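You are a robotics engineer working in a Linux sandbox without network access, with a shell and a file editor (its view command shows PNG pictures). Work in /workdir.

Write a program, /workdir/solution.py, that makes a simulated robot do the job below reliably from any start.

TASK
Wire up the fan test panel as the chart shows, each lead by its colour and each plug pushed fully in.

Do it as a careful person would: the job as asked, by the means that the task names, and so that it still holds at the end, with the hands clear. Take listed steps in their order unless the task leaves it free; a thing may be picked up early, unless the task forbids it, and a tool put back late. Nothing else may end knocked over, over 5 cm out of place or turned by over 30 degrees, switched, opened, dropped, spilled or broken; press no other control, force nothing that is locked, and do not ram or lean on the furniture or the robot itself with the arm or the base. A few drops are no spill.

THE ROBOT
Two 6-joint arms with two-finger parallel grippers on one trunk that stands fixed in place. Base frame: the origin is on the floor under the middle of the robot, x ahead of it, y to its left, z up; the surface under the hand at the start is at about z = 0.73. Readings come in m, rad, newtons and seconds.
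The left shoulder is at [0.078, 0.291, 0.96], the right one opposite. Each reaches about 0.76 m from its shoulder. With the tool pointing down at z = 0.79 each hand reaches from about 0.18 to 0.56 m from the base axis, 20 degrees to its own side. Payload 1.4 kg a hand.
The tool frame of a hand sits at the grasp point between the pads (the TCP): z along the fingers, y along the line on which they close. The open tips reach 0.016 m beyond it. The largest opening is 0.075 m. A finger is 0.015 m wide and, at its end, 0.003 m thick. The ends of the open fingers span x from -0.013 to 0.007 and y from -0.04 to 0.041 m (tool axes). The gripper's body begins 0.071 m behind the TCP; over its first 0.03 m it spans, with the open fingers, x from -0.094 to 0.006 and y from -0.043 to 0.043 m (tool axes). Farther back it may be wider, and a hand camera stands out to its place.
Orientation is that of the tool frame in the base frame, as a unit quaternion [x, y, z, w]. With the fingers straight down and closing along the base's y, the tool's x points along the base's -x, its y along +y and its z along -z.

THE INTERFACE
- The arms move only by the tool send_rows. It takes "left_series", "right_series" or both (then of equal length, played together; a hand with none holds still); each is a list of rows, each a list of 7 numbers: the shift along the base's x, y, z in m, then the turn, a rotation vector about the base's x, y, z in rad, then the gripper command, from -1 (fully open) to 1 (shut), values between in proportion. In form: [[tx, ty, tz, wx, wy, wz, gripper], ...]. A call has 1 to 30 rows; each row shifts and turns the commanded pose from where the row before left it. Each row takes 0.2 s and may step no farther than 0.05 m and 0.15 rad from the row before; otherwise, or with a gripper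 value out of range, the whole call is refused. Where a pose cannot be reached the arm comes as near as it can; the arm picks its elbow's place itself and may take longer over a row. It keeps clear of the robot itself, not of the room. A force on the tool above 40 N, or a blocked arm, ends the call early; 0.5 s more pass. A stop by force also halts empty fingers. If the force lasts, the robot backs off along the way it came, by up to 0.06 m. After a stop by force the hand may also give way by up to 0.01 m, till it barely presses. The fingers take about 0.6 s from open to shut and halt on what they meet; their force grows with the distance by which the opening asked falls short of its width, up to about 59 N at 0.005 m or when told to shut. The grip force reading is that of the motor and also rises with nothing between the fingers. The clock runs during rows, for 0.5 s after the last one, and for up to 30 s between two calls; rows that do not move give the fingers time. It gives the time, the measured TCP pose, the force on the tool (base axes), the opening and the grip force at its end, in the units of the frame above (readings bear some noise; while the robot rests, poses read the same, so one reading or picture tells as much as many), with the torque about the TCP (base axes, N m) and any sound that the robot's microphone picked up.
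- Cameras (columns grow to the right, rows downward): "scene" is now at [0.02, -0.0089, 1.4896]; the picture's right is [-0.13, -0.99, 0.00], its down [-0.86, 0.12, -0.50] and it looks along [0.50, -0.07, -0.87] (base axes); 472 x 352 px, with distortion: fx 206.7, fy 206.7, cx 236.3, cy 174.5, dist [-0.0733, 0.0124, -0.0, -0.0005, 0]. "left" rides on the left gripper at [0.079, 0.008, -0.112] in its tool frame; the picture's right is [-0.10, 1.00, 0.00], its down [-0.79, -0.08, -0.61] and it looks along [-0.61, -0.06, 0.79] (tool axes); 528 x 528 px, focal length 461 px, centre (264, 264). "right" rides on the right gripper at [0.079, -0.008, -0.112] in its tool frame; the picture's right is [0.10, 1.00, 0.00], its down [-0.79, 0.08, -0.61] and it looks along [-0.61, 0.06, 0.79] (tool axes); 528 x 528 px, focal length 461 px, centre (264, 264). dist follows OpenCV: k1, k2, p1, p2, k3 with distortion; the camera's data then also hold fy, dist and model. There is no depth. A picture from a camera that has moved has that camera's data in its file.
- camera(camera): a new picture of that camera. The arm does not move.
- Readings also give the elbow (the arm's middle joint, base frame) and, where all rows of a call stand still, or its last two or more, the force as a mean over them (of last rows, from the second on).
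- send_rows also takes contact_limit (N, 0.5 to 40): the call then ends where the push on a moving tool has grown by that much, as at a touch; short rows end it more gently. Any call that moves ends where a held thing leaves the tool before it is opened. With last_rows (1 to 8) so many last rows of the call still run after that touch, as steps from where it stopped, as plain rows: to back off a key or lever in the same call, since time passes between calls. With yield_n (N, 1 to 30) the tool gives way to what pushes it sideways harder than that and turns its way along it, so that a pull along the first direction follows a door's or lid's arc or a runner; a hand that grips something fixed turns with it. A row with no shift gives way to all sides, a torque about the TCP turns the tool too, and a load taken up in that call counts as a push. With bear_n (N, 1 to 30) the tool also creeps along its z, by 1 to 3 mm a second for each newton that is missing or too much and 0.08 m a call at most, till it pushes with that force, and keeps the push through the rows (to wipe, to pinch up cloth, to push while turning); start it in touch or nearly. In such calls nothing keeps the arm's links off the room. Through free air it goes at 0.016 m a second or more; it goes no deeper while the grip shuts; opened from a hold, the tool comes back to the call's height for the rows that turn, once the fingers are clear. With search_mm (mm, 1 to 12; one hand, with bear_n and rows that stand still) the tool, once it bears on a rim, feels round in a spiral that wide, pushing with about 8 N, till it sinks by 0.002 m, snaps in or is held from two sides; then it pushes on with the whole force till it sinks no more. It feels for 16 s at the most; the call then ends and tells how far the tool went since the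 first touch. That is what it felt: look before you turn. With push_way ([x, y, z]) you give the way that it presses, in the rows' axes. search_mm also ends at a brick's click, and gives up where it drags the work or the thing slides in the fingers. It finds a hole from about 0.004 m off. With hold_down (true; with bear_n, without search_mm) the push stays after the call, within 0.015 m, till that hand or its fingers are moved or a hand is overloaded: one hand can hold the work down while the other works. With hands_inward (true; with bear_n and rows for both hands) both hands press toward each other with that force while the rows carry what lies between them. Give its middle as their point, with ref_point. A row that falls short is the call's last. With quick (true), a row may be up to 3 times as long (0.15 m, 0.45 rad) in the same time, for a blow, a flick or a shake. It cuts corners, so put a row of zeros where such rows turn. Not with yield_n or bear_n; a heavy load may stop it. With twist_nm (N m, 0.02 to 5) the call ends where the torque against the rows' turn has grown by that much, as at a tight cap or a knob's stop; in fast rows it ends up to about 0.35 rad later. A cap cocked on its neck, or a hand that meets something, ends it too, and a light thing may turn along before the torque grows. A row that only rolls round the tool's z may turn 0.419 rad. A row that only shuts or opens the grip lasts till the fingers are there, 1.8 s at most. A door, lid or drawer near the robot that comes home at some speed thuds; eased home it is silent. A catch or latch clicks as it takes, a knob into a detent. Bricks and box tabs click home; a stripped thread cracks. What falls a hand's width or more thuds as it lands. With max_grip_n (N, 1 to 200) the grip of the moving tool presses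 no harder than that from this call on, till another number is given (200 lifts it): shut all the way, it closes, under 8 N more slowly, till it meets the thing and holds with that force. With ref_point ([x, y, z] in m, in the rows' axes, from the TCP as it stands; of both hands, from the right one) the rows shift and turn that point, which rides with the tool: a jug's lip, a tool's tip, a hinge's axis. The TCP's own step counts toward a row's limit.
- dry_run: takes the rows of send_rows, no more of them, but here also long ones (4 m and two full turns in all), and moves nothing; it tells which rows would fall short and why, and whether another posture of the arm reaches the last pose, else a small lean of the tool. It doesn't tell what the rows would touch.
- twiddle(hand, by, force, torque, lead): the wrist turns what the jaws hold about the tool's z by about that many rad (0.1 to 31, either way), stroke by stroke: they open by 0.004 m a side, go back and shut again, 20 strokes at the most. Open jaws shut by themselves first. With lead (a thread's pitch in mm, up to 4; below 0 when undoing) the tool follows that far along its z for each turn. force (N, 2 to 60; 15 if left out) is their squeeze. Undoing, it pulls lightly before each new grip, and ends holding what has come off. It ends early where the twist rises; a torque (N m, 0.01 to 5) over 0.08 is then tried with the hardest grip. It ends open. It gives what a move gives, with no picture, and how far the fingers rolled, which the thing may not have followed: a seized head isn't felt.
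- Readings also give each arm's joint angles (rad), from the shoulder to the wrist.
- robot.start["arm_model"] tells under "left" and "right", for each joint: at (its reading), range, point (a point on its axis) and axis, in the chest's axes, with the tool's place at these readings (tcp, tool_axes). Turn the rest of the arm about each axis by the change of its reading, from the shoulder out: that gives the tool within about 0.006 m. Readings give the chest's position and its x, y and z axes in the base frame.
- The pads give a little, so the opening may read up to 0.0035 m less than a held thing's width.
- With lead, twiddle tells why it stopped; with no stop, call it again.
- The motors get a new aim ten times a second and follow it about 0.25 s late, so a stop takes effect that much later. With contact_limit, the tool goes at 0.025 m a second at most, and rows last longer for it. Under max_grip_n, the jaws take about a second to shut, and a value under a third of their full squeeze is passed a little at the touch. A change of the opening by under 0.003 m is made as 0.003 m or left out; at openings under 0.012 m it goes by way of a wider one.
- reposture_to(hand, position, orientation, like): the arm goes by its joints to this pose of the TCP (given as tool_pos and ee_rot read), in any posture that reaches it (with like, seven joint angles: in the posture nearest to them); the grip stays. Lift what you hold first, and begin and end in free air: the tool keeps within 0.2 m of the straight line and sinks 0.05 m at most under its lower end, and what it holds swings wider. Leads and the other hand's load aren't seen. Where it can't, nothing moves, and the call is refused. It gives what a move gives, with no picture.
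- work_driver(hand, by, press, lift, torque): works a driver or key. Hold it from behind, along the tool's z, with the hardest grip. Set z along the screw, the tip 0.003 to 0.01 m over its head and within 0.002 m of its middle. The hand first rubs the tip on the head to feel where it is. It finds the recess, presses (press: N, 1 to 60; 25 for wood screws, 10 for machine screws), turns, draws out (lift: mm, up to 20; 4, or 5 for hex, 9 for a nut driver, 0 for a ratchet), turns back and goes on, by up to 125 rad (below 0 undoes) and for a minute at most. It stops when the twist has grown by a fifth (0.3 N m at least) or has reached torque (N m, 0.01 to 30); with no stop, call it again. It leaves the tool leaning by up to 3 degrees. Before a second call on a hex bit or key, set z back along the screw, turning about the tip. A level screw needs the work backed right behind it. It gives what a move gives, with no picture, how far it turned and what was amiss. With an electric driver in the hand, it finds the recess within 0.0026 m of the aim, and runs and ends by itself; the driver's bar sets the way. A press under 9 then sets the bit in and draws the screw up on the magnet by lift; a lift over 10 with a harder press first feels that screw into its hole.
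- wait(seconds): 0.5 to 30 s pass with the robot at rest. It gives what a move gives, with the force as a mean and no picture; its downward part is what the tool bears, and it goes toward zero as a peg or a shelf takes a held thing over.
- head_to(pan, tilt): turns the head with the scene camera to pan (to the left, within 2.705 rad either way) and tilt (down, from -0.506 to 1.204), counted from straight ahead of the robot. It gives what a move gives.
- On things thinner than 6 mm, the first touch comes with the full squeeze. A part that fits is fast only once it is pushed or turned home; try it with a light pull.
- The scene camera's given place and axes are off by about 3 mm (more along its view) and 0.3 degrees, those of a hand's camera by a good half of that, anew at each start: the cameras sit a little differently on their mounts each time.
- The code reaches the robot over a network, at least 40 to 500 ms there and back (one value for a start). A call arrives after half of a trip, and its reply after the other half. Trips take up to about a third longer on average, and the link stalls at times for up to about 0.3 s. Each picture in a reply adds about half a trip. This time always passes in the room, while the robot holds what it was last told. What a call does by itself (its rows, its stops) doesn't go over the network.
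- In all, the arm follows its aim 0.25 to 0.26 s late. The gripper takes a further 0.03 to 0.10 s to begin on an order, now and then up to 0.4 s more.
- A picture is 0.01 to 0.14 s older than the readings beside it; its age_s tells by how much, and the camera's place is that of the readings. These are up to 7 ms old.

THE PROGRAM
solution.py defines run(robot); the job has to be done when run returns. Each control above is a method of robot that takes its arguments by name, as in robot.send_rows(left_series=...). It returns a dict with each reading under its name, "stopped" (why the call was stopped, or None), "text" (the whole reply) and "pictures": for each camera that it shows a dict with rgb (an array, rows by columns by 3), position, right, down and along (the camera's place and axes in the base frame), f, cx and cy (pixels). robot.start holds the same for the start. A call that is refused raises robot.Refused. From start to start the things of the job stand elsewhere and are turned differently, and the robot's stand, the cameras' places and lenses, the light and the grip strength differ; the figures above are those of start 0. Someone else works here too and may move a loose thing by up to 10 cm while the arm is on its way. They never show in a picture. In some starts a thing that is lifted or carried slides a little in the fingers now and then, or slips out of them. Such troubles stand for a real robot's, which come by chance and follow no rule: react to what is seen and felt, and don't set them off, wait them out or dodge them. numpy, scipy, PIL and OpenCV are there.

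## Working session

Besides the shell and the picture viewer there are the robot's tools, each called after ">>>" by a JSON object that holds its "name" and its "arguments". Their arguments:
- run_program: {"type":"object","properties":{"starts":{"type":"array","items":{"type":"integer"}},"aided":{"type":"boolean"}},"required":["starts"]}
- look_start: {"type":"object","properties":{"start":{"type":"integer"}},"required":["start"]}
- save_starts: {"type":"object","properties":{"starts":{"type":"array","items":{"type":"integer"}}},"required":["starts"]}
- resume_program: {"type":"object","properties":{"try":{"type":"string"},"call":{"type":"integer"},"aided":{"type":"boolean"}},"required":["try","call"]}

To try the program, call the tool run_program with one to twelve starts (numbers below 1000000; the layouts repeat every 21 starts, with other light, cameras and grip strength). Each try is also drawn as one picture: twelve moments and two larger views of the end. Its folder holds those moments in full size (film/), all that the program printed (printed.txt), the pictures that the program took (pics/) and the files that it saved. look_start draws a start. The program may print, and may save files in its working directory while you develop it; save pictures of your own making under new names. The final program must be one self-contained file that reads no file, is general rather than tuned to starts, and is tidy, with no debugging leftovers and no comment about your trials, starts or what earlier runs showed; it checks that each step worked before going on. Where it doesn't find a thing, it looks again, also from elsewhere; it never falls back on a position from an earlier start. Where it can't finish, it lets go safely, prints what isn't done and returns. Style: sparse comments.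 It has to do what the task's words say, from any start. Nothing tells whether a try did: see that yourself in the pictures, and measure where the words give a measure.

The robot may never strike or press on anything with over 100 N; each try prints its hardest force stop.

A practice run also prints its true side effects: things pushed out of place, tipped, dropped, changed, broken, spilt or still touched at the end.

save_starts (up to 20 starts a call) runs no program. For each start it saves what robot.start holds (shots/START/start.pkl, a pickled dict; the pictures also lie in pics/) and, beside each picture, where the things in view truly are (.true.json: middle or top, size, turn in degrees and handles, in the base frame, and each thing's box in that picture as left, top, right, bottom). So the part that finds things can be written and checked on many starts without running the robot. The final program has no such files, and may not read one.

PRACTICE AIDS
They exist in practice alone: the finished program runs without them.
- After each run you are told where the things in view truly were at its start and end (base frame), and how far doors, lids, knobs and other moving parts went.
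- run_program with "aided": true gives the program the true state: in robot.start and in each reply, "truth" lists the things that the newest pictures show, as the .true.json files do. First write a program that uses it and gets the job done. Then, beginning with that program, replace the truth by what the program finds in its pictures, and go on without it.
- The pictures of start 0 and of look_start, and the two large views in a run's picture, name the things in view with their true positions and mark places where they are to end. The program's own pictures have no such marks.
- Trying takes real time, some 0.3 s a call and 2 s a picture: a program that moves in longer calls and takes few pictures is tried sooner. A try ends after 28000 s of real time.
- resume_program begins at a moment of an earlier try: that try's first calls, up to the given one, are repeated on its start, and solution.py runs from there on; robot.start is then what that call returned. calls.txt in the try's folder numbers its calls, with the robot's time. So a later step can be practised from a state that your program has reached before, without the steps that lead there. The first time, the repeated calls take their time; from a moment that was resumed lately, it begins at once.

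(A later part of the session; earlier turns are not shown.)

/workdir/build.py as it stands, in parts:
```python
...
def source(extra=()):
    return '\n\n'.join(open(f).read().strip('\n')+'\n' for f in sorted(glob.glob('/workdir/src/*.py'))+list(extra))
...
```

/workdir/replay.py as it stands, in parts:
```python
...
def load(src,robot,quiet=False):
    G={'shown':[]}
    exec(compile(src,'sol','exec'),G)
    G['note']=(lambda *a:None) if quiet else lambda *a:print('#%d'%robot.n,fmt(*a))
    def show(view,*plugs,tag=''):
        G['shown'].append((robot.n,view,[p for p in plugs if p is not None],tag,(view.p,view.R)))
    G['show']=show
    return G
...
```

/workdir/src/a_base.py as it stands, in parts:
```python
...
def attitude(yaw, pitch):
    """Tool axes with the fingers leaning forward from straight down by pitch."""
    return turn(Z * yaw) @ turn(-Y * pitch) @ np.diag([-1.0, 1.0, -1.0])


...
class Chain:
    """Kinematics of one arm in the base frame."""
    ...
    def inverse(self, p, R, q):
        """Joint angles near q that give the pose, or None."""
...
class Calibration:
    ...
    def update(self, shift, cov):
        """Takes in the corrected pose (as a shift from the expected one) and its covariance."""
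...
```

View /workdir/v/a.png

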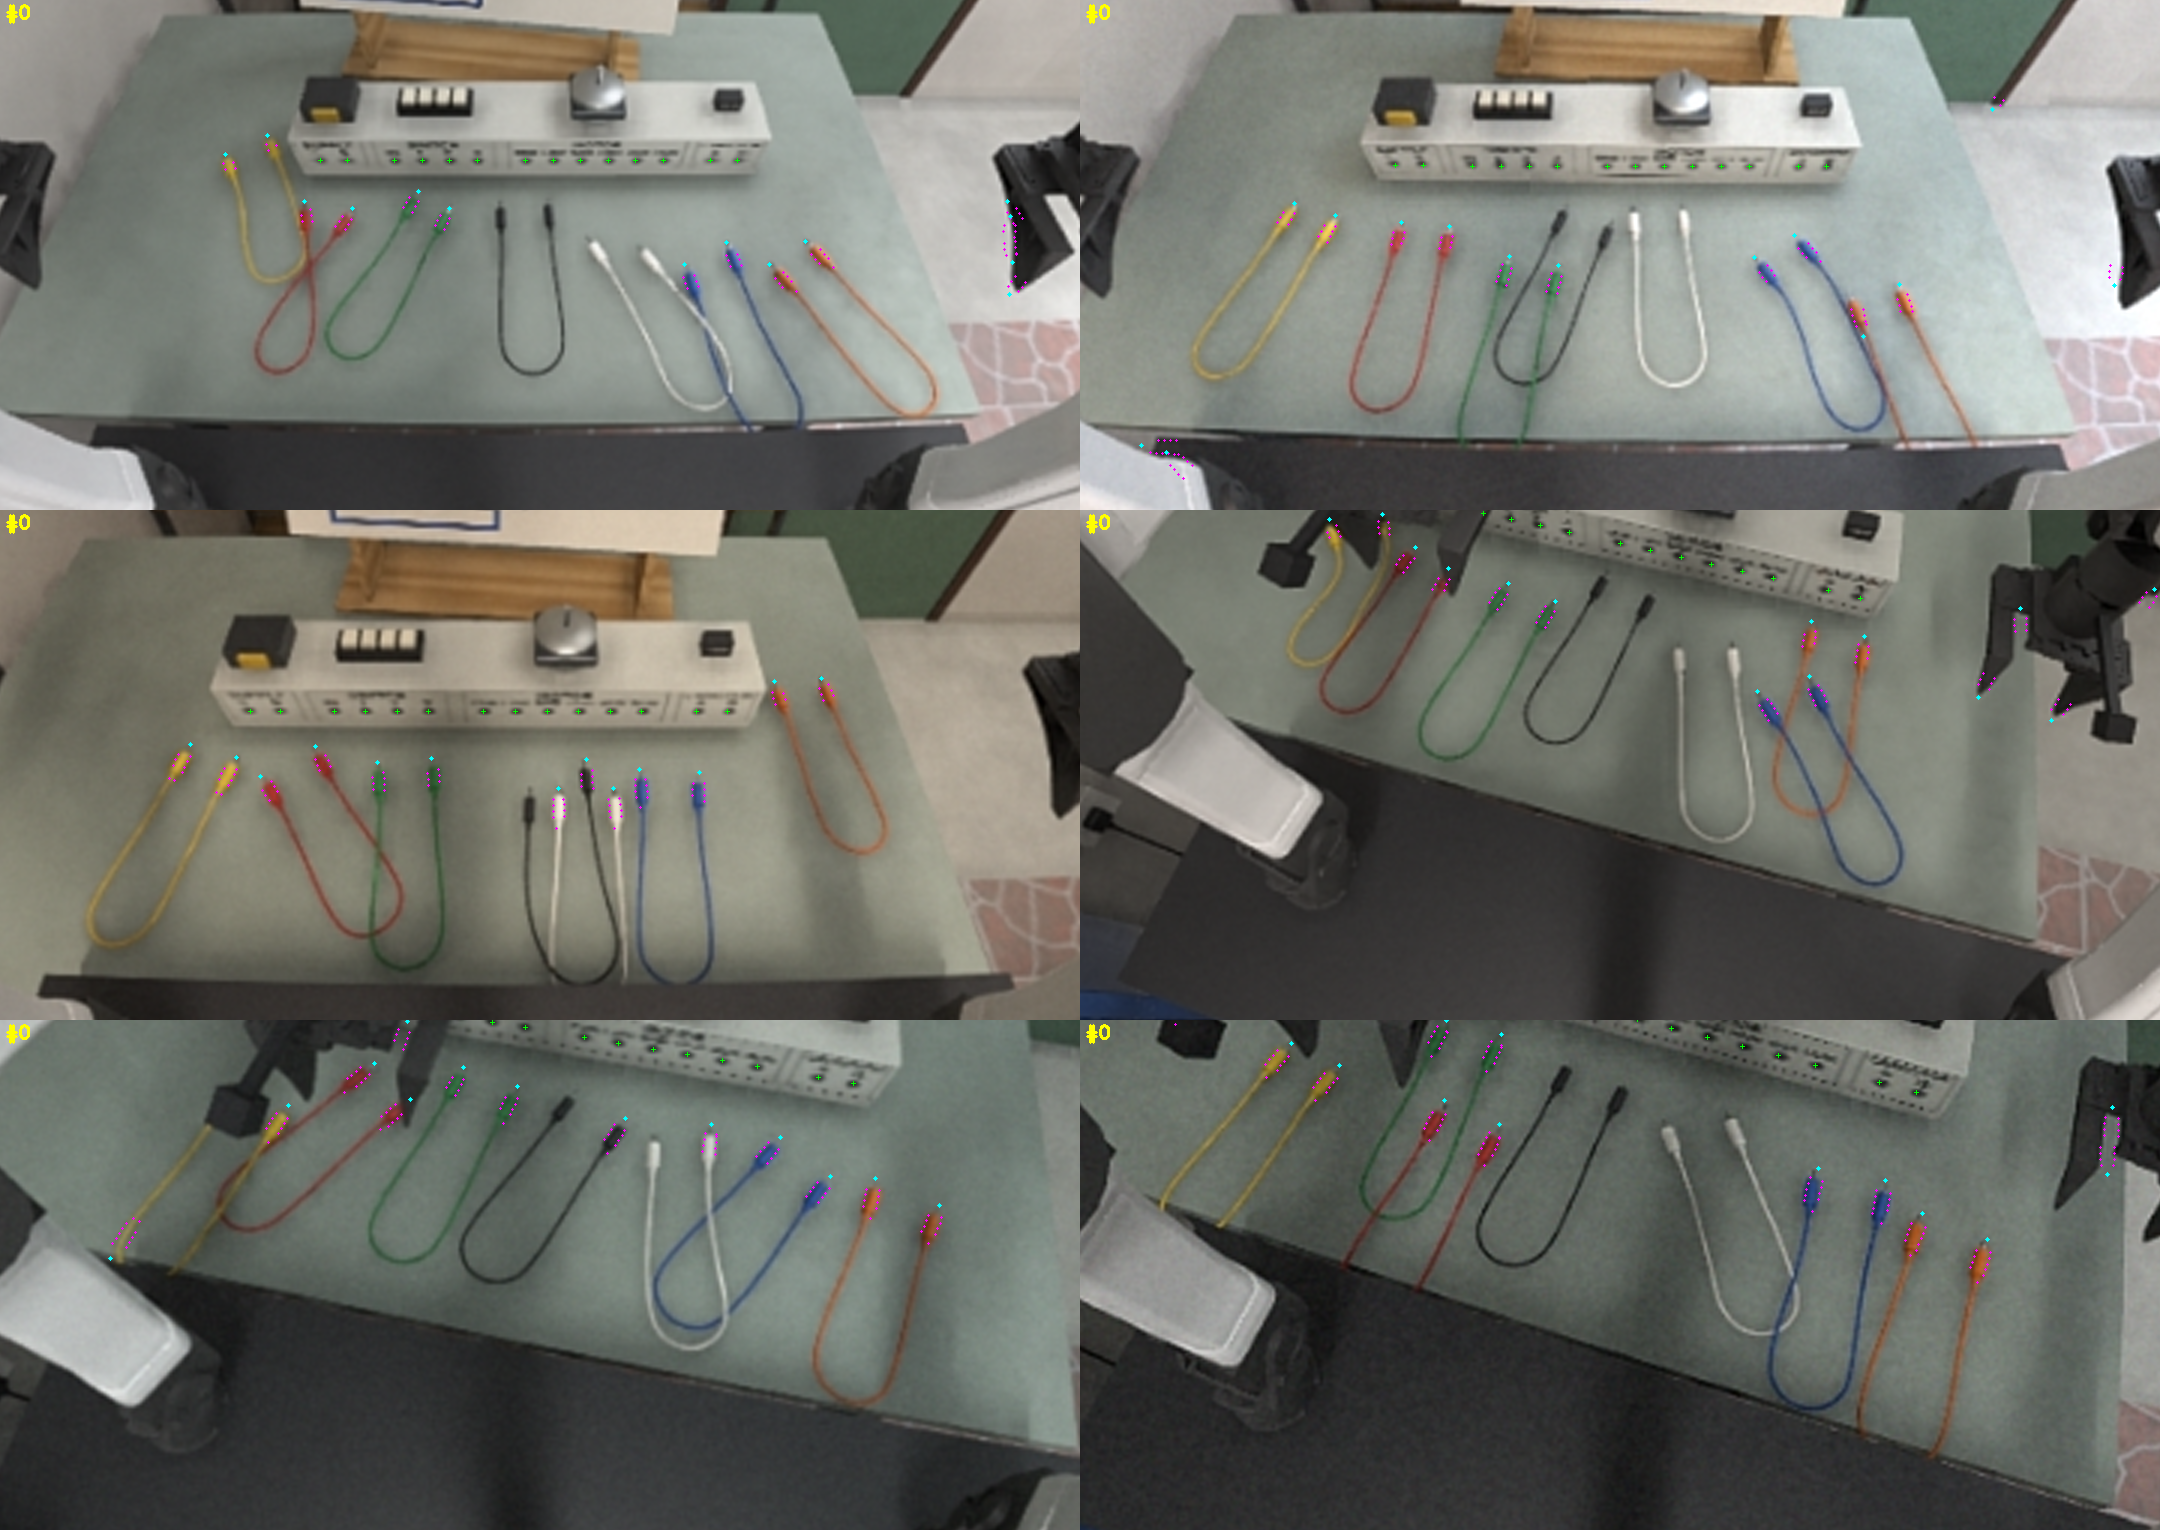

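```bash
cd /workdir && cat runs/006_start2/notes.txt | head -150
```

```text
   #1 send_rows t=2.3 
   #2 head_to t=3.8 
   #3 camera t=None 
panel 0.2688996 [548.  -2. 730.] 0.000
   #4 send_rows t=7.1 
   #5 camera t=None 
   #6 camera t=None 
   #7 send_rows t=10.1 
   #8 camera t=None 
left look [-5.78 -0.1   0.34  2.49  0.55 -1.35] at [-154.45  247.65  154.68]
left look [ 1.12  0.27 -0.7   0.19  0.14 -0.02] at [-154.54  142.18  170.69]
   #9 camera t=None 
right look [-5.97  2.85  7.9   3.17 -4.05 -5.13] at [-155.17 -246.76  168.49]
right look [-1.7   2.74 -4.48 -0.51 -0.11  0.04] at [-155.64 -135.9   173.88]
   #10 send_rows t=15.5 
   #11 camera t=None 
left look [ 0.48 -0.18 -0.34  0.04 -0.02  0.04] at [-109.73  199.55   89.77]
   #12 camera t=None 
right look [ 0.63  0.25 -1.62  0.03 -0.03  0.17] at [-109.43 -202.92   88.58]
plug [-92.36 219.6    5.61] -4.161
   #13 send_rows t=21.5 
   #14 camera t=None 
left look [ 0.56 -0.77  0.54  0.02 -0.19 -0.01] at [-141.53  223.62   65.96]
plug 1.000 [-92.91 219.4    6.17] -4.311
   #15 send_rows t=24.0 
   #16 camera t=None 
left look [-0.65 -1.14  0.01  0.    0.05 -0.14] at [-119.91  222.9    37.69]
plug 1.000 [-93.52 219.41   6.39] -4.408
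   #17 send_rows t=25.9 
down [-0.83  0.91  0.75] [-0.9  1.   6.6]
   #18 camera t=None 
left look [ 0.31  1.06  0.37  0.02 -0.05  0.09] at [-122.21  223.37   17.91]
   #19 send_rows t=27.9 
width 11.900 own [-18.07  -0.    26.4 ] [-0.83 -0.    0.56]
   #20 send_rows t=29.4 
   #21 camera t=None 
left look [ 0.1  -0.06  0.03 -0.01 -0.05  0.03] at [-121.09  223.15   57.69]
held 1.000 [-17.91   0.01  26.48] [-0.83  0.    0.55] doubt [0.65 0.08 0.28 5.02 7.62] tip [-77.53 219.87  46.02] [ 1.   -0.07  0.01]
   #22 send_rows t=31.8 
   #23 camera t=None 
left look [ 0.57  1.9   0.14 -0.04  0.07 -0.02] at [-59.29 193.12  54.59]
held 1.000 [-17.97  -0.08  26.22] [-0.83 -0.    0.55] doubt [0.65 0.09 0.28 5.65 7.81] tip [-15.88 192.67  42.48] [ 1.   -0.01 -0.  ]
near tip [-15.89  -2.33   0.28] [-0.55 -0.14] F [-4.1  2.3  0.3] lag [ -0.42  12.35 -10.7    5.34   3.91   2.87]
   #24 send_rows t=34.0 
   #25 camera t=None 
left look [ 0.06 -0.7   0.36 -0.    0.04 -0.1 ] at [-45.41 193.56  55.55]
held 1.000 [-17.96  -0.1   26.22] [-0.84 -0.    0.55] doubt [0.65 0.08 0.28 5.11 7.67] tip [ -1.97 193.24  43.65] [ 1.   -0.01  0.01]
align tip [-1.97 -1.76  1.45] [-0.42  0.33] F [-4.6  0.5  0.3] lag [ -6.24  11.17 -13.65  13.95   1.29  -1.81]
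   #26 send_rows t=36.0 
align tip [-1.83  0.7   3.22] [-0.16  0.08] F [-3.5  1.2 -1.4] lag [-4.65 -6.33 -5.94 -2.54  7.65 -0.31]
   #27 send_rows t=37.1 
align tip [-1.64  1.22  3.76] [0.04 0.18] F [-1.1  0.2  0.4] lag [-4.86 12.43 -6.22 -2.57  3.74 -2.33]
   #28 send_rows t=38.2 
align tip [-2.57  0.75  1.63] [-0.07 -0.11] F [-1.9 -0.2  0.5] lag [-4.76 13.03 -6.37 -2.64 -3.83 -2.32]
   #29 send_rows t=39.3 
force 1.500 tip [0.07 0.61 2.6 ] [-0.12  0.27] F [-6.2  0.4  0.6] lag [ -4.98   7.45  -9.6  -31.64   4.33  -0.29]
   #30 send_rows t=40.4 
force 3 tip [0.49 0.86 2.92] [-0.07  0.39] F [-4.7  0.3  1.4] lag [ -7.26   4.46 -17.53 -64.     8.39  -0.23]
   #31 send_rows t=41.5 
force 5 tip [2.17 0.75 1.31] [-0.02  0.38] F [-8.7  1.  -0.2] lag [ -10.3    -8.19  -19.15 -109.72   14.44   -0.16]
   #32 camera t=None 
left look [-1.04 -0.33 -0.33 -0.01  0.15 -0.05] at [-41.44 195.14  54.79]
held 1.000 [-17.97  -0.08  26.15] [-0.84 -0.    0.54] doubt [0.65 0.08 0.28 5.16 7.66] tip [  1.97 195.23  42.98] [1.   0.   0.01]
   #33 send_rows t=43.6 
   #34 send_rows t=45.0 
   #35 camera t=None 
left look [ 0.73  0.33 -0.15  0.01  0.01  0.02] at [-43.96 195.43  53.58]
held 1.000 [-18.    -0.08  26.16] [-0.84 -0.    0.54] doubt [0.65 0.08 0.28 5.07 7.64] tip [ -0.59 195.38  41.52] [ 1. -0.  0.]
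align tip [-0.59  0.38 -0.68] [-0.09  0.1 ] F [-1.4  0.2  2. ] lag [-8.49 10.84 -4.25 -2.62 -4.07 -6.97]
   #36 send_rows t=46.8 
align tip [-1.04  3.35 -0.68] [0.26 0.06] F [-0.2  0.1 -2.2] lag [-5.99 -6.35 -6.45 -4.46  5.05 -6.54]
   #37 send_rows t=47.9 
align tip [-0.88  3.12 -0.78] [-0.03  0.01] F [ 1.  -1.1 -1.3] lag [-3.77 -6.23 -7.   -2.86  0.06 -2.59]
   #38 send_rows t=49.0 
align tip [-1.08  2.22 -0.75] [-0.12  0.04] F [ 1.3 -0.3 -1. ] lag [ -5.46  -6.25  -7.01  -2.86 -10.45  -2.56]
   #39 send_rows t=50.1 
force 1.500 tip [1.17 0.95 0.47] [-0.24  0.48] F [ 2.5 -1.7 -2.4] lag [ -6.11  -9.63 -13.69 -28.47   2.77  -2.59]
   #40 send_rows t=51.2 
force 3 tip [1.81 0.7  0.83] [-0.27  0.62] F [ 1.7 -1.4 -2.5] lag [ -7.18 -12.59 -21.92 -58.88  12.2   -2.6 ]
   #41 send_rows t=52.3 
force 5 tip [2.31 0.8  0.99] [-0.25  0.66] F [-7.1  0.  -2.6] lag [  -9.75  -18.04  -30.63 -104.31   20.25   -2.52]
   #42 camera t=None 
left look [-0.94 -0.45  0.   -0.    0.05 -0.04] at [-41.26 195.49  54.55]
held 0.957 [-17.95  -0.08  26.15] [-0.84 -0.    0.54] doubt [0.65 0.09 0.28 5.31 7.58] tip [  2.17 195.18  42.91] [ 1.   -0.    0.01]
   #43 send_rows t=54.3 
force 7 tip [4.08 0.36 0.65] [-0.03  0.75] F [-12.2   3.   -2.6] lag [  -2.73  -11.63  -44.62 -137.9    28.28    2.57]
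   #44 send_rows t=55.4 
force 9 tip [ 6.63 -0.09  1.26] [-0.06  1.19] F [-11.    0.6  -2.1] lag [  -7.93  -14.99  -59.46 -172.73   31.63    3.63]
   #45 send_rows t=56.5 
force 12 tip [9.93 0.07 1.6 ] [0.16 1.45] F [-19.1   3.1  -0.4] lag [ -13.18  -21.78  -76.59 -233.54   40.54    0.48]
   #46 send_rows t=58.0 stopped in row 1 (left hand): the arm was blocked; the commanded pose is now the measured one
force 15 tip [8.35 1.8  0.39] [0.19 0.39] F [-0.4  0.  -3.2] lag [0. 0. 0. 0. 0. 0.]
   #47 send_rows t=60.2 stopped in row 4 (left hand): the arm was blocked; the commanded pose is now the measured one
force 18 tip [11.21  1.77  0.55] [0.2  0.58] F [-0.2 -0.5 -4.6] lag [0. 0. 0. 0. 0. 0.]
   #48 send_rows t=62.6 stopped in row 5 (left hand): the arm was blocked; the commanded pose is now the measured one
force 21 tip [12.71  1.89  0.44] [0.14 0.88] F [-0.8  1.1 -4.6] lag [0. 0. 0. 0. 0. 0.]
   #49 send_rows t=65.0 stopped in row 6 (left hand): the force on the tool passed its limit at 40 N (the readings are from after the stop); the commanded pose is now the measured one
force 24 tip [12.57  1.9   0.35] [0.03 0.42] F [-1.2  0.1 -4.1] lag [0. 0. 0. 0. 0. 0.]
   #50 send_rows t=67.5 stopped in row 7 (left hand): the force on the tool passed its limit at 40 N (the readings are from after the stop); the commanded pose is now the measured one
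force 28 tip [12.91  2.03  0.88] [0.29 1.17] F [ 1.5 -1.3 -5.2] lag [0. 0. 0. 0. 0. 0.]
   #51 send_rows t=69.9 stopped in row 7 (left hand): the force on the tool passed its limit at 40 N (the readings are from after the stop); the commanded pose is now the measured one
force 32 tip [12.92  2.04  1.51] [0.36 2.49] F [ 1.5 -0.4 -5. ] lag [0. 0. 0. 0. 0. 0.]
   #52 camera t=None 
left look [ 0.17 -1.8   0.32  0.02 -0.03 -0.18] at [-29.74 195.07  53.28]
held 0.920 [-18.28   0.31  25.51] [-0.85  0.01  0.52] doubt [0.65 0.09 0.28 3.77 7.99] tip [ 13.96 195.6   44.19] [1.   0.02 0.07]
   #53 send_rows t=71.8 
relaxed tip [13.22 -0.1   1.35] [0.17 2.71] F [ 0.1 -1.4  2.6] lag [-1.14  4.6  -4.85  1.84 -1.59 -0.88]
   #54 camera t=None 
left look [-0.14  0.15 -0.23  0.   -0.   -0.03] at [-29.74 195.1   53.21]
held 1.000 [-17.86  -0.11  26.43] [-0.83 -0.    0.55] doubt [0.65 0.09 0.28 5.06 7.51] tip [ 14.19 194.97  42.75] [1.   0.   0.04]
   #55 send_rows t=73.8 
   #56 camera t=None 
left look [ 0.21 -0.44  0.29 -0.   -0.01 -0.03] at [-22.86 193.67  56.12]
   #57 send_rows t=76.1 
   #58 camera t=None 
left look [ 0.31  1.32  0.46 -0.   -0.08  0.11] at [-34.71 195.26  98.64]
   #59 send_rows t=79.3 
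   #60 camera t=None 
left look [ 1.23 -1.48  1.   -0.01  0.03 -0.08] at [-42.28 255.58 120.54]
```

```bash
cd /workdir && cat > g20.py <<'EOF'
from replay import *
G=load(build.source(),None,quiet=True); globals().update(G)
st=pickle.load(open('shots/0/start.pkl','rb'))
ch=Chain(st['arm_model']['left'],np.array(st['chest position']))
print(ch.range, ch.points, ch.axes, ch.at)
def ok(p,R,m=.06):
    az=np.arctan2(p[1]-.291,p[0]-.078)
    q=ch.inverse(p,R,np.array([-az,.6,1.3,.3,1.57,0]))
    if q is None: return None
    if (q<ch.range[:,0]+m).any() or (q>ch.range[:,1]-m).any() or q[2]<.3: return None
    return q
for pitch in (34,15):
  print('pitch',pitch)
  for x in (.3,.38,.46):
    for y in (-.2,-.1,0,.1,.3,.5,.7):
        print(x,y,''.join('#' if ok(np.array([x,y,.747]),attitude(np.radians(a),np.radians(pitch))) is not None else '.' for a in range(-180,180,10)))
print(ok(np.array([.5,0,.783]),attitude(0,.59)),ok(np.array([.5,.3,.783]),attitude(0,.59)),ok(np.array([.5,.55,.783]),attitude(0,.59)))
for pitch in (10,0,-10):
  print('overview',pitch)
  for x in (.25,.32,.4): print(x,''.join('#' if ok(np.array([x,y,.88]),attitude(0,np.radians(pitch))) is not None else '.' for y in np.arange(-.3,.8,.05)))
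EOF
python3 g20.py; python3 - <<'EOF'
import pickle
st,log=pickle.load(open('/workdir/runs/006_start2/log.pkl','rb'))
for i in (45,46,48): print(log[i][2]['text'][:900]); print(log[i][2].keys())
EOF
```

```text
[[-2.58  3.02]
 [-1.54  2.06]
 [ 0.03  3.05]
 [-1.54  1.54]
 [ 0.03  3.11]
 [-2.06  2.06]] [[0.06 0.3  0.92]
 [0.08 0.29 0.96]
 [0.11 0.28 1.22]
 [0.33 0.17 1.27]
 [0.37 0.15 1.19]
 [0.33 0.17 1.16]] [[ 0.    0.   -1.  ]
 [ 0.43  0.9   0.  ]
 [ 0.43  0.9   0.  ]
 [ 0.43  0.9   0.  ]
 [ 0.9  -0.43  0.  ]
 [ 0.    0.01  1.  ]] [0.45 0.13 1.51 1.5  1.56 0.44]
pitch 34
0.3 -0.2 .....###############................
0.3 -0.1 ..#####################.............
0.3 0 ...#####################............
0.3 0.1 ....#####################...........
0.3 0.3 .........###################........
0.3 0.5 ............#####################...
0.3 0.7 ..............#####################.
0.38 -0.2 ........##########..................
0.38 -0.1 ....###################.............
0.38 0 ....#####################...........
0.38 0.1 .....#####################..........
0.38 0.3 ........#####################.......
0.38 0.5 ...........#####################....
0.38 0.7 ..............###################...
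0.46 -0.2 ....................................
0.46 -0.1 .......##############...............
0.46 0 ....#####################...........
0.46 0.1 .....#####################..........
0.46 0.3 ........#####################.......
0.46 0.5 ...........#####################....
0.46 0.7 ................##############......
pitch 15
0.3 -0.2 ....................................
0.3 -0.1 .#######################............
0.3 0 ..#######################...........
0.3 0.1 ...#######################..........
0.3 0.3 .......#######################......
0.3 0.5 ...........#######################..
0.3 0.7 .............#######################
0.38 -0.2 ....................................
0.38 -0.1 ..#######################...........
0.38 0 ...#######################..........
0.38 0.1 ....#######################.........
0.38 0.3 .......#######################......
0.38 0.5 ..........#######################...
0.38 0.7 ............#######################.
0.46 -0.2 ....................................
0.46 -0.1 ....................................
0.46 0 ...#######################..........
0.46 0.1 ....#######################.........
0.46 0.3 .......#######################......
0.46 0.5 ..........#######################...
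0.46 0.7 ....................................
[0.66 0.9  1.37 0.38 1.92 0.58] [ 0.    0.57  2.01 -0.03  1.57  0.  ] [-0.58  0.8   1.58  0.26  1.26 -0.5 ]
overview 10
0.25 ...###################
0.32 ....#################.
0.4 .....###############..
overview 0
0.25 ....#################.
0.32 ....#################.
0.4 ......#############...
overview -10
0.25 ....#################.
0.32 .....###############..
0.4 ........#########.....
time: 58.0
left_tool_pos: [0.519, 0.1952, 0.7854]
left_ee_rot: [-0.021, 0.956, -0.016, 0.293]
left_force: [-0.4, 0.0, -3.2]
left_ft_torque: [0.06, 0.22, -0.02]
left_gripper_width: 0.0119
left_finger_force: 52.9
left_joint angles: [0.243, 0.649, 0.0, 1.855, 0.054, 1.688, 0.251]
left_elbow: [0.2341, 0.2571, 1.1699]
right_tool_pos: [0.4414, -0.2101, 0.8083]
right_ee_rot: [-0.049, 0.975, -0.02, 0.218]
right_force: [-0.6, 0.0, -0.6]
right_ft_torque: [0.02, 0.0, 0.0]
right_gripper_width: 0.0
right_finger_force: 40.8
right_joint angles: [0.271, 0.442, 0.0, 2.025, 0.253, 1.702, 0.141]
right_elbow: [0.188, -0.2642, 1.1992]
left joints allow a turn about the tool's z of: [2.269, -1.745]
chest position: [0.0002, 0.0, 0.96]
chest axes: [[1.0, 0.0, -0.0001], [0.0, 1.0, 0.0], [0.0001, 0.0, 1.0]]
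head pan, tilt: [0.002, 0.901]
stops so far: 1
stopped in row 1 (left hand): the arm was blocked; the comma
dict_keys(['stopped', 'text', 'time', 'left_tool_pos', 'left_ee_rot', 'left_force', 'left_ft_torque', 'left_gripper_width', 'left_finger_force', 'left_joint angles', 'left_elbow', 'right_tool_pos', 'right_ee_rot', 'right_force', 'right_ft_torque', 'right_gripper_width', 'right_finger_force', 'right_joint angles', 'right_elbow', "left joints allow a turn about the tool's z of", 'chest position', 'chest axes', 'head pan, tilt', 'stops so far', 'stopped in row 1 (left hand)', 'truth', 'pictures'])
time: 60.2
left_tool_pos: [0.5219, 0.1952, 0.7854]
left_ee_rot: [-0.02, 0.956, -0.017, 0.294]
left_force: [-0.2, -0.5, -4.6]
left_ft_torque: [0.04, 0.22, 0.0]
left_gripper_width: 0.0119
left_finger_force: 53.1
left_joint angles: [0.241, 0.654, 0.0, 1.845, 0.054, 1.686, 0.25]
left_elbow: [0.2359, 0.2568, 1.1688]
right_tool_pos: [0.4413, -0.2099, 0.8083]
right_ee_rot: [-0.05, 0.974, -0.019, 0.218]
right_force: [-0.9, 0.4, -0.3]
right_ft_torque: [0.0, 0.01, 0.0]
right_gripper_width: 0.0
right_finger_force: 41.2
right_joint angles: [0.272, 0.443, 0.0, 2.025, 0.251, 1.702, 0.141]
right_elbow: [0.188, -0.2642, 1.1992]
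left joints allow a turn about the tool's z of: [2.269, -1.745]
chest position: [0.0003, 0.0, 0.96]
chest axes: [[1.0, -0.0001, -0.0002], [0.0001, 1.0, 0.0], [0.0002, 0.0, 1.0]]
head pan, tilt: [0.002, 0.901]
heard: snap
stops so far: 2
stopped in row 4 (left hand): the arm was b
dict_keys(['stopped', 'text', 'time', 'left_tool_pos', 'left_ee_rot', 'left_force', 'left_ft_torque', 'left_gripper_width', 'left_finger_force', 'left_joint angles', 'left_elbow', 'right_tool_pos', 'right_ee_rot', 'right_force', 'right_ft_torque', 'right_gripper_width', 'right_finger_force', 'right_joint angles', 'right_elbow', "left joints allow a turn about the tool's z of", 'chest position', 'chest axes', 'head pan, tilt', 'heard', 'stops so far', 'stopped in row 4 (left hand)', 'truth', 'pictures'])
time: 65.0
left_tool_pos: [0.5233, 0.1955, 0.7854]
left_ee_rot: [-0.02, 0.956, -0.017, 0.293]
left_force: [-1.2, 0.1, -4.1]
left_ft_torque: [0.06, 0.2, -0.04]
left_gripper_width: 0.0119
left_finger_force: 53.3
left_joint angles: [0.239, 0.66, 0.0, 1.836, 0.061, 1.682, 0.246]
left_elbow: [0.2369, 0.257, 1.169]
right_tool_pos: [0.4414, -0.2098, 0.8083]
right_ee_rot: [-0.05, 0.974, -0.019, 0.218]
right_force: [0.1, -0.2, 0.0]
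right_ft_torque: [-0.02, 0.03, -0.02]
right_gripper_width: 0.0
right_finger_force: 40.7
right_joint angles: [0.272, 0.443, 0.0, 2.025, 0.251, 1.702, 0.141]
right_elbow: [0.188, -0.2642, 1.1992]
left joints allow a turn about the tool's z of: [2.269, -1.745]
chest position: [0.0003, 0.0, 0.96]
chest axes: [[1.0, -0.0001, -0.0002], [0.0001, 1.0, 0.0], [0.0002, 0.0, 1.0]]
head pan, tilt: [0.002, 0.901]
stops so far: 4, the hardest at 40 N
stopped in row 6 (left hand): the
dict_keys(['stopped', 'text', 'time', 'left_tool_pos', 'left_ee_rot', 'left_force', 'left_ft_torque', 'left_gripper_width', 'left_finger_force', 'left_joint angles', 'left_elbow', 'right_tool_pos', 'right_ee_rot', 'right_force', 'right_ft_torque', 'right_gripper_width', 'right_finger_force', 'right_joint angles', 'right_elbow', "left joints allow a turn about the tool's z of", 'chest position', 'chest axes', 'head pan, tilt', 'stops so far', 'stopped in row 6 (left hand)', 'truth', 'pictures'])
```

```bash
cd /workdir && grep -v '^   #' runs/006_start10/notes.txt | sed -n 12,75p | cut -c1-190
```

```text
plug 1.000 [-47.49 215.23   7.12] 35.816
down [ 2.04 -1.18  2.54] [-2.2  1.   7.3]
left look None at [-68.45 198.07  18.55]
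width 12.000 own [-15.76   0.    25.63] [-0.82  0.    0.57]
left look [ 0.4   0.13  0.33 -0.08 -0.18 -0.1 ] at [-64.43 198.14  58.73]
held 1.000 [-15.71  -0.01  25.47] [-0.83 -0.    0.55] doubt [0.64 0.08 0.29 4.68 7.73] tip [-30.83 222.24  46.78] [0.81 0.58 0.01]
left look [-0.3   0.42 -0.21  0.03 -0.06 -0.16] at [-56.89 197.4   55.82]
held 1.000 [-15.78  -0.11  25.24] [-0.84 -0.01  0.55] doubt [0.64 0.08 0.29 3.87 7.83] tip [-15.8  197.24  43.58] [ 1.   -0.    0.01]
near tip [-15.8    2.24   1.38] [-0.28  0.37] F [ 0.9 -1.  -0.1] lag [ -0.76  -6.86  10.35 -14.13  -0.72  -0.66]
left look [-0.19  0.54 -0.76 -0.04  0.05 -0.06] at [-44.67 195.25  54.37]
held 1.000 [-15.8   -0.03  25.17] [-0.84 -0.    0.55] doubt [0.64 0.08 0.29 3.85 7.73] tip [ -3.76 195.36  41.71] [ 1.  0. -0.]
align tip [-3.76  0.36 -0.49] [ 0.09 -0.26] F [-3.6  0.4  0.6] lag [  0.89  10.81 -12.58   5.61   2.75   3.26]
align tip [-3.35 -1.8   1.26] [-0.08 -0.2 ] F [-1.9  0.7 -2.6] lag [ -2.89 -10.02  -8.98  -0.62   0.12   1.75]
align tip [-3.05  0.29  1.32] [ 0.23 -0.16] F [-1.9 -0.2 -2.2] lag [ -1.72 -10.32  -8.41  -1.2    8.72   1.64]
force 1.500 tip [ 1.23 -0.    4.02] [0.31 0.82] F [-2.1  0.5 -1. ] lag [ -2.87 -13.71 -15.11 -22.23   7.72   1.64]
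force 3 tip [1.55 1.08 4.14] [0.44 0.83] F [-3.7  0.  -3.2] lag [ -1.31 -17.34 -23.1  -57.15  12.27   1.71]
force 5 tip [2.11 1.45 4.6 ] [0.5  0.96] F [-6.5 -0.8 -4.5] lag [  -1.34  -21.78  -34.32 -102.57   16.23    1.67]
left look [-1.48 -1.38 -0.78 -0.02  0.19 -0.11] at [-39.85 195.79  57.3 ]
held 0.963 [-15.8   -0.04  25.08] [-0.84 -0.    0.54] doubt [0.64 0.08 0.29 3.87 7.82] tip [  1.22 196.2   45.46] [1.   0.01 0.02]
left look [ 0.8   1.71 -0.15  0.04 -0.    0.14] at [-43.29 199.4   53.55]
held 1.000 [-15.77  -0.17  25.27] [-0.84 -0.01  0.55] doubt [0.64 0.08 0.29 4.09 7.86] tip [ -2.3  199.4   40.87] [ 1.   -0.   -0.01]
align tip [-2.3   4.4  -1.33] [-0.04 -0.31] F [-3.5  0.2  1.6] lag [ -3.9   16.35 -15.27  -3.49  -3.44  -4.72]
align tip [-2.17  2.28 -2.29] [-0.24 -0.42] F [-3.6 -0.2  1. ] lag [ -6.25  12.37 -12.77  -3.23  -9.51  -6.41]
align tip [-1.62  2.26 -2.29] [-0.58 -0.44] F [-0.2 -0.4 -3. ] lag [ -3.4  -11.03 -10.6   -3.78  -2.87  -0.3 ]
align tip [-0.86  2.75 -1.31] [-0.5  -0.29] F [-2.6  0.2 -3.6] lag [ -1.97 -13.55  -9.97  -3.36  -2.63  -0.38]
align tip [ 0.21  2.16 -0.19] [-0.44 -0.16] F [ 2.1 -0.6 -4.2] lag [ -3.76 -15.44  -6.28  -5.69  -9.3   -2.34]
force 1.500 tip [ 0.59  2.51 -0.14] [-0.51 -0.16] F [-5.   0.3 -1.9] lag [ -2.01 -19.77 -13.73 -41.3   -2.29  -0.37]
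force 3 tip [1.09 2.44 0.28] [-0.52 -0.04] F [-0.9 -0.1 -3.2] lag [ -2.14 -23.06 -22.3  -75.02   2.22  -0.28]
force 5 tip [1.57 2.69 0.51] [-0.47  0.04] F [-8.   0.6 -3.7] lag [  -3.46  -28.42  -32.57 -122.02    4.05   -0.29]
left look [-0.94  0.07  0.01 -0.05  0.06 -0.03] at [-39.74 198.5   54.79]
held 1.000 [-15.78  -0.07  25.22] [-0.84 -0.    0.55] doubt [0.64 0.08 0.29 4.68 7.85] tip [  1.29 198.18  42.4 ] [ 1.   -0.01  0.  ]
left look [ 0.81  0.04 -0.01 -0.02 -0.01 -0.04] at [-41.19 195.67  50.21]
held 1.000 [-15.83  -0.05  25.19] [-0.84 -0.    0.55] doubt [0.65 0.08 0.29 3.87 7.74] tip [ -0.19 195.75  37.7 ] [ 1.  0. -0.]
align tip [-0.19  0.75 -4.5 ] [ 0.06 -0.07] F [-6.1  1.1  2.4] lag [ -0.41   6.12  -2.41 -13.39   5.13  -2.8 ]
align tip [-0.97 -0.89 -4.75] [-0.15 -0.11] F [-0.6 -0.4 -2.6] lag [ -2.78 -13.45  -4.9  -12.04  -4.28  -3.27]
align tip [ 1.    0.22 -1.53] [-0.17  0.33] F [-0.4 -1.  -2. ] lag [  0.19 -13.81  -3.38 -12.26   9.11   0.73]
force 1.500 tip [ 2.17 -0.11 -0.71] [-0.06  0.65] F [-1.7 -0.5 -0.6] lag [ -2.73 -17.37 -11.83 -42.85   8.02  -1.27]
force 3 tip [3.91 0.15 0.54] [0.1  1.02] F [-0.7 -0.5 -4. ] lag [ -1.58 -20.4  -19.5  -72.82  12.87  -3.25]
force 5 tip [ 4.17 -0.44  0.7 ] [-0.06  1.06] F [-4.1  0.4 -3.3] lag [  -4.89  -25.75  -29.6  -119.79   14.71   -1.24]
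left look [-0.54  0.45 -0.18 -0.04  0.04  0.01] at [-37.21 195.03  54.23]
held 0.962 [-15.84  -0.03  25.17] [-0.84 -0.    0.54] doubt [0.65 0.08 0.29 3.89 7.74] tip [  4.02 194.98  42.54] [ 1.   -0.    0.02]
force 7 tip [5.44 0.19 0.48] [0.01 0.99] F [-11.1   1.7  -1. ] lag [  -3.17  -11.78  -53.5  -134.6    14.83    0.32]
force 9 tip [6.36 0.32 0.8 ] [0.16 0.64] F [-15.2   1.6  -1.5] lag [  -4.16  -15.8   -59.52 -193.75   18.5    -2.35]
force 12 tip [9.69 0.56 1.76] [0.17 1.03] F [-16.5   0.9  -3. ] lag [  -5.2   -25.32  -72.49 -260.1    23.22   -0.76]
force 15 tip [12.26  0.64  2.44] [0.23 1.41] F [-22.8   2.1  -0.7] lag [  -7.67  -27.1   -99.9  -317.6    26.98   -2.02]
force 18 tip [ 9.11 -0.37  0.22] [-0.06 -0.12] F [ 0.3 -0.3 -3.9] lag [0. 0. 0. 0. 0. 0.]
force 21 tip [ 9.35 -0.38  0.27] [-0.06  0.11] F [ 0.2  0.5 -4.3] lag [0. 0. 0. 0. 0. 0.]
force 24 tip [13.82 -0.33  0.66] [0.15 1.33] F [-0.3 -2.  -3.3] lag [0. 0. 0. 0. 0. 0.]
force 28 tip [14.1  -0.55  0.99] [0.01 1.26] F [-1.7 -0.6 -5.6] lag [0. 0. 0. 0. 0. 0.]
force 32 tip [14.17 -0.34  1.37] [-0.02  2.03] F [ 0.5 -1.2 -3.9] lag [0. 0. 0. 0. 0. 0.]
left look [ 0.63 -0.37  0.65  0.02 -0.07 -0.06] at [-26.24 195.1   53.77]
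held 0.964 [-16.31   0.19  24.35] [-0.86  0.    0.52] doubt [0.64 0.08 0.29 3.92 7.83] tip [ 15.08 195.32  44.23] [1.   0.01 0.07]
relaxed tip [15.27 -0.33  1.49] [0.   2.42] F [-2.  -0.1  5.8] lag [-1.87  5.71 -6.41  8.88 -3.26 -1.08]
left look [-0.38 -0.34 -0.05  0.02 -0.01 -0.05] at [-26.28 195.1   53.53]
held 0.966 [-16.35   0.24  24.31] [-0.86  0.01  0.52] doubt [0.64 0.08 0.29 3.7  7.82] tip [ 15.1  195.4   44.26] [1.   0.01 0.08]
left look [ 0.46  0.38 -0.47  0.02 -0.01  0.03] at [-26.24 195.18  53.57]
left look [ 0.76  1.84  1.17 -0.03 -0.16  0.15] at [-37.2  197.38  96.28]
left look [ 0.59  0.14 -0.55 -0.09  0.01  0.01] at [-47.75 257.97 115.96]
```

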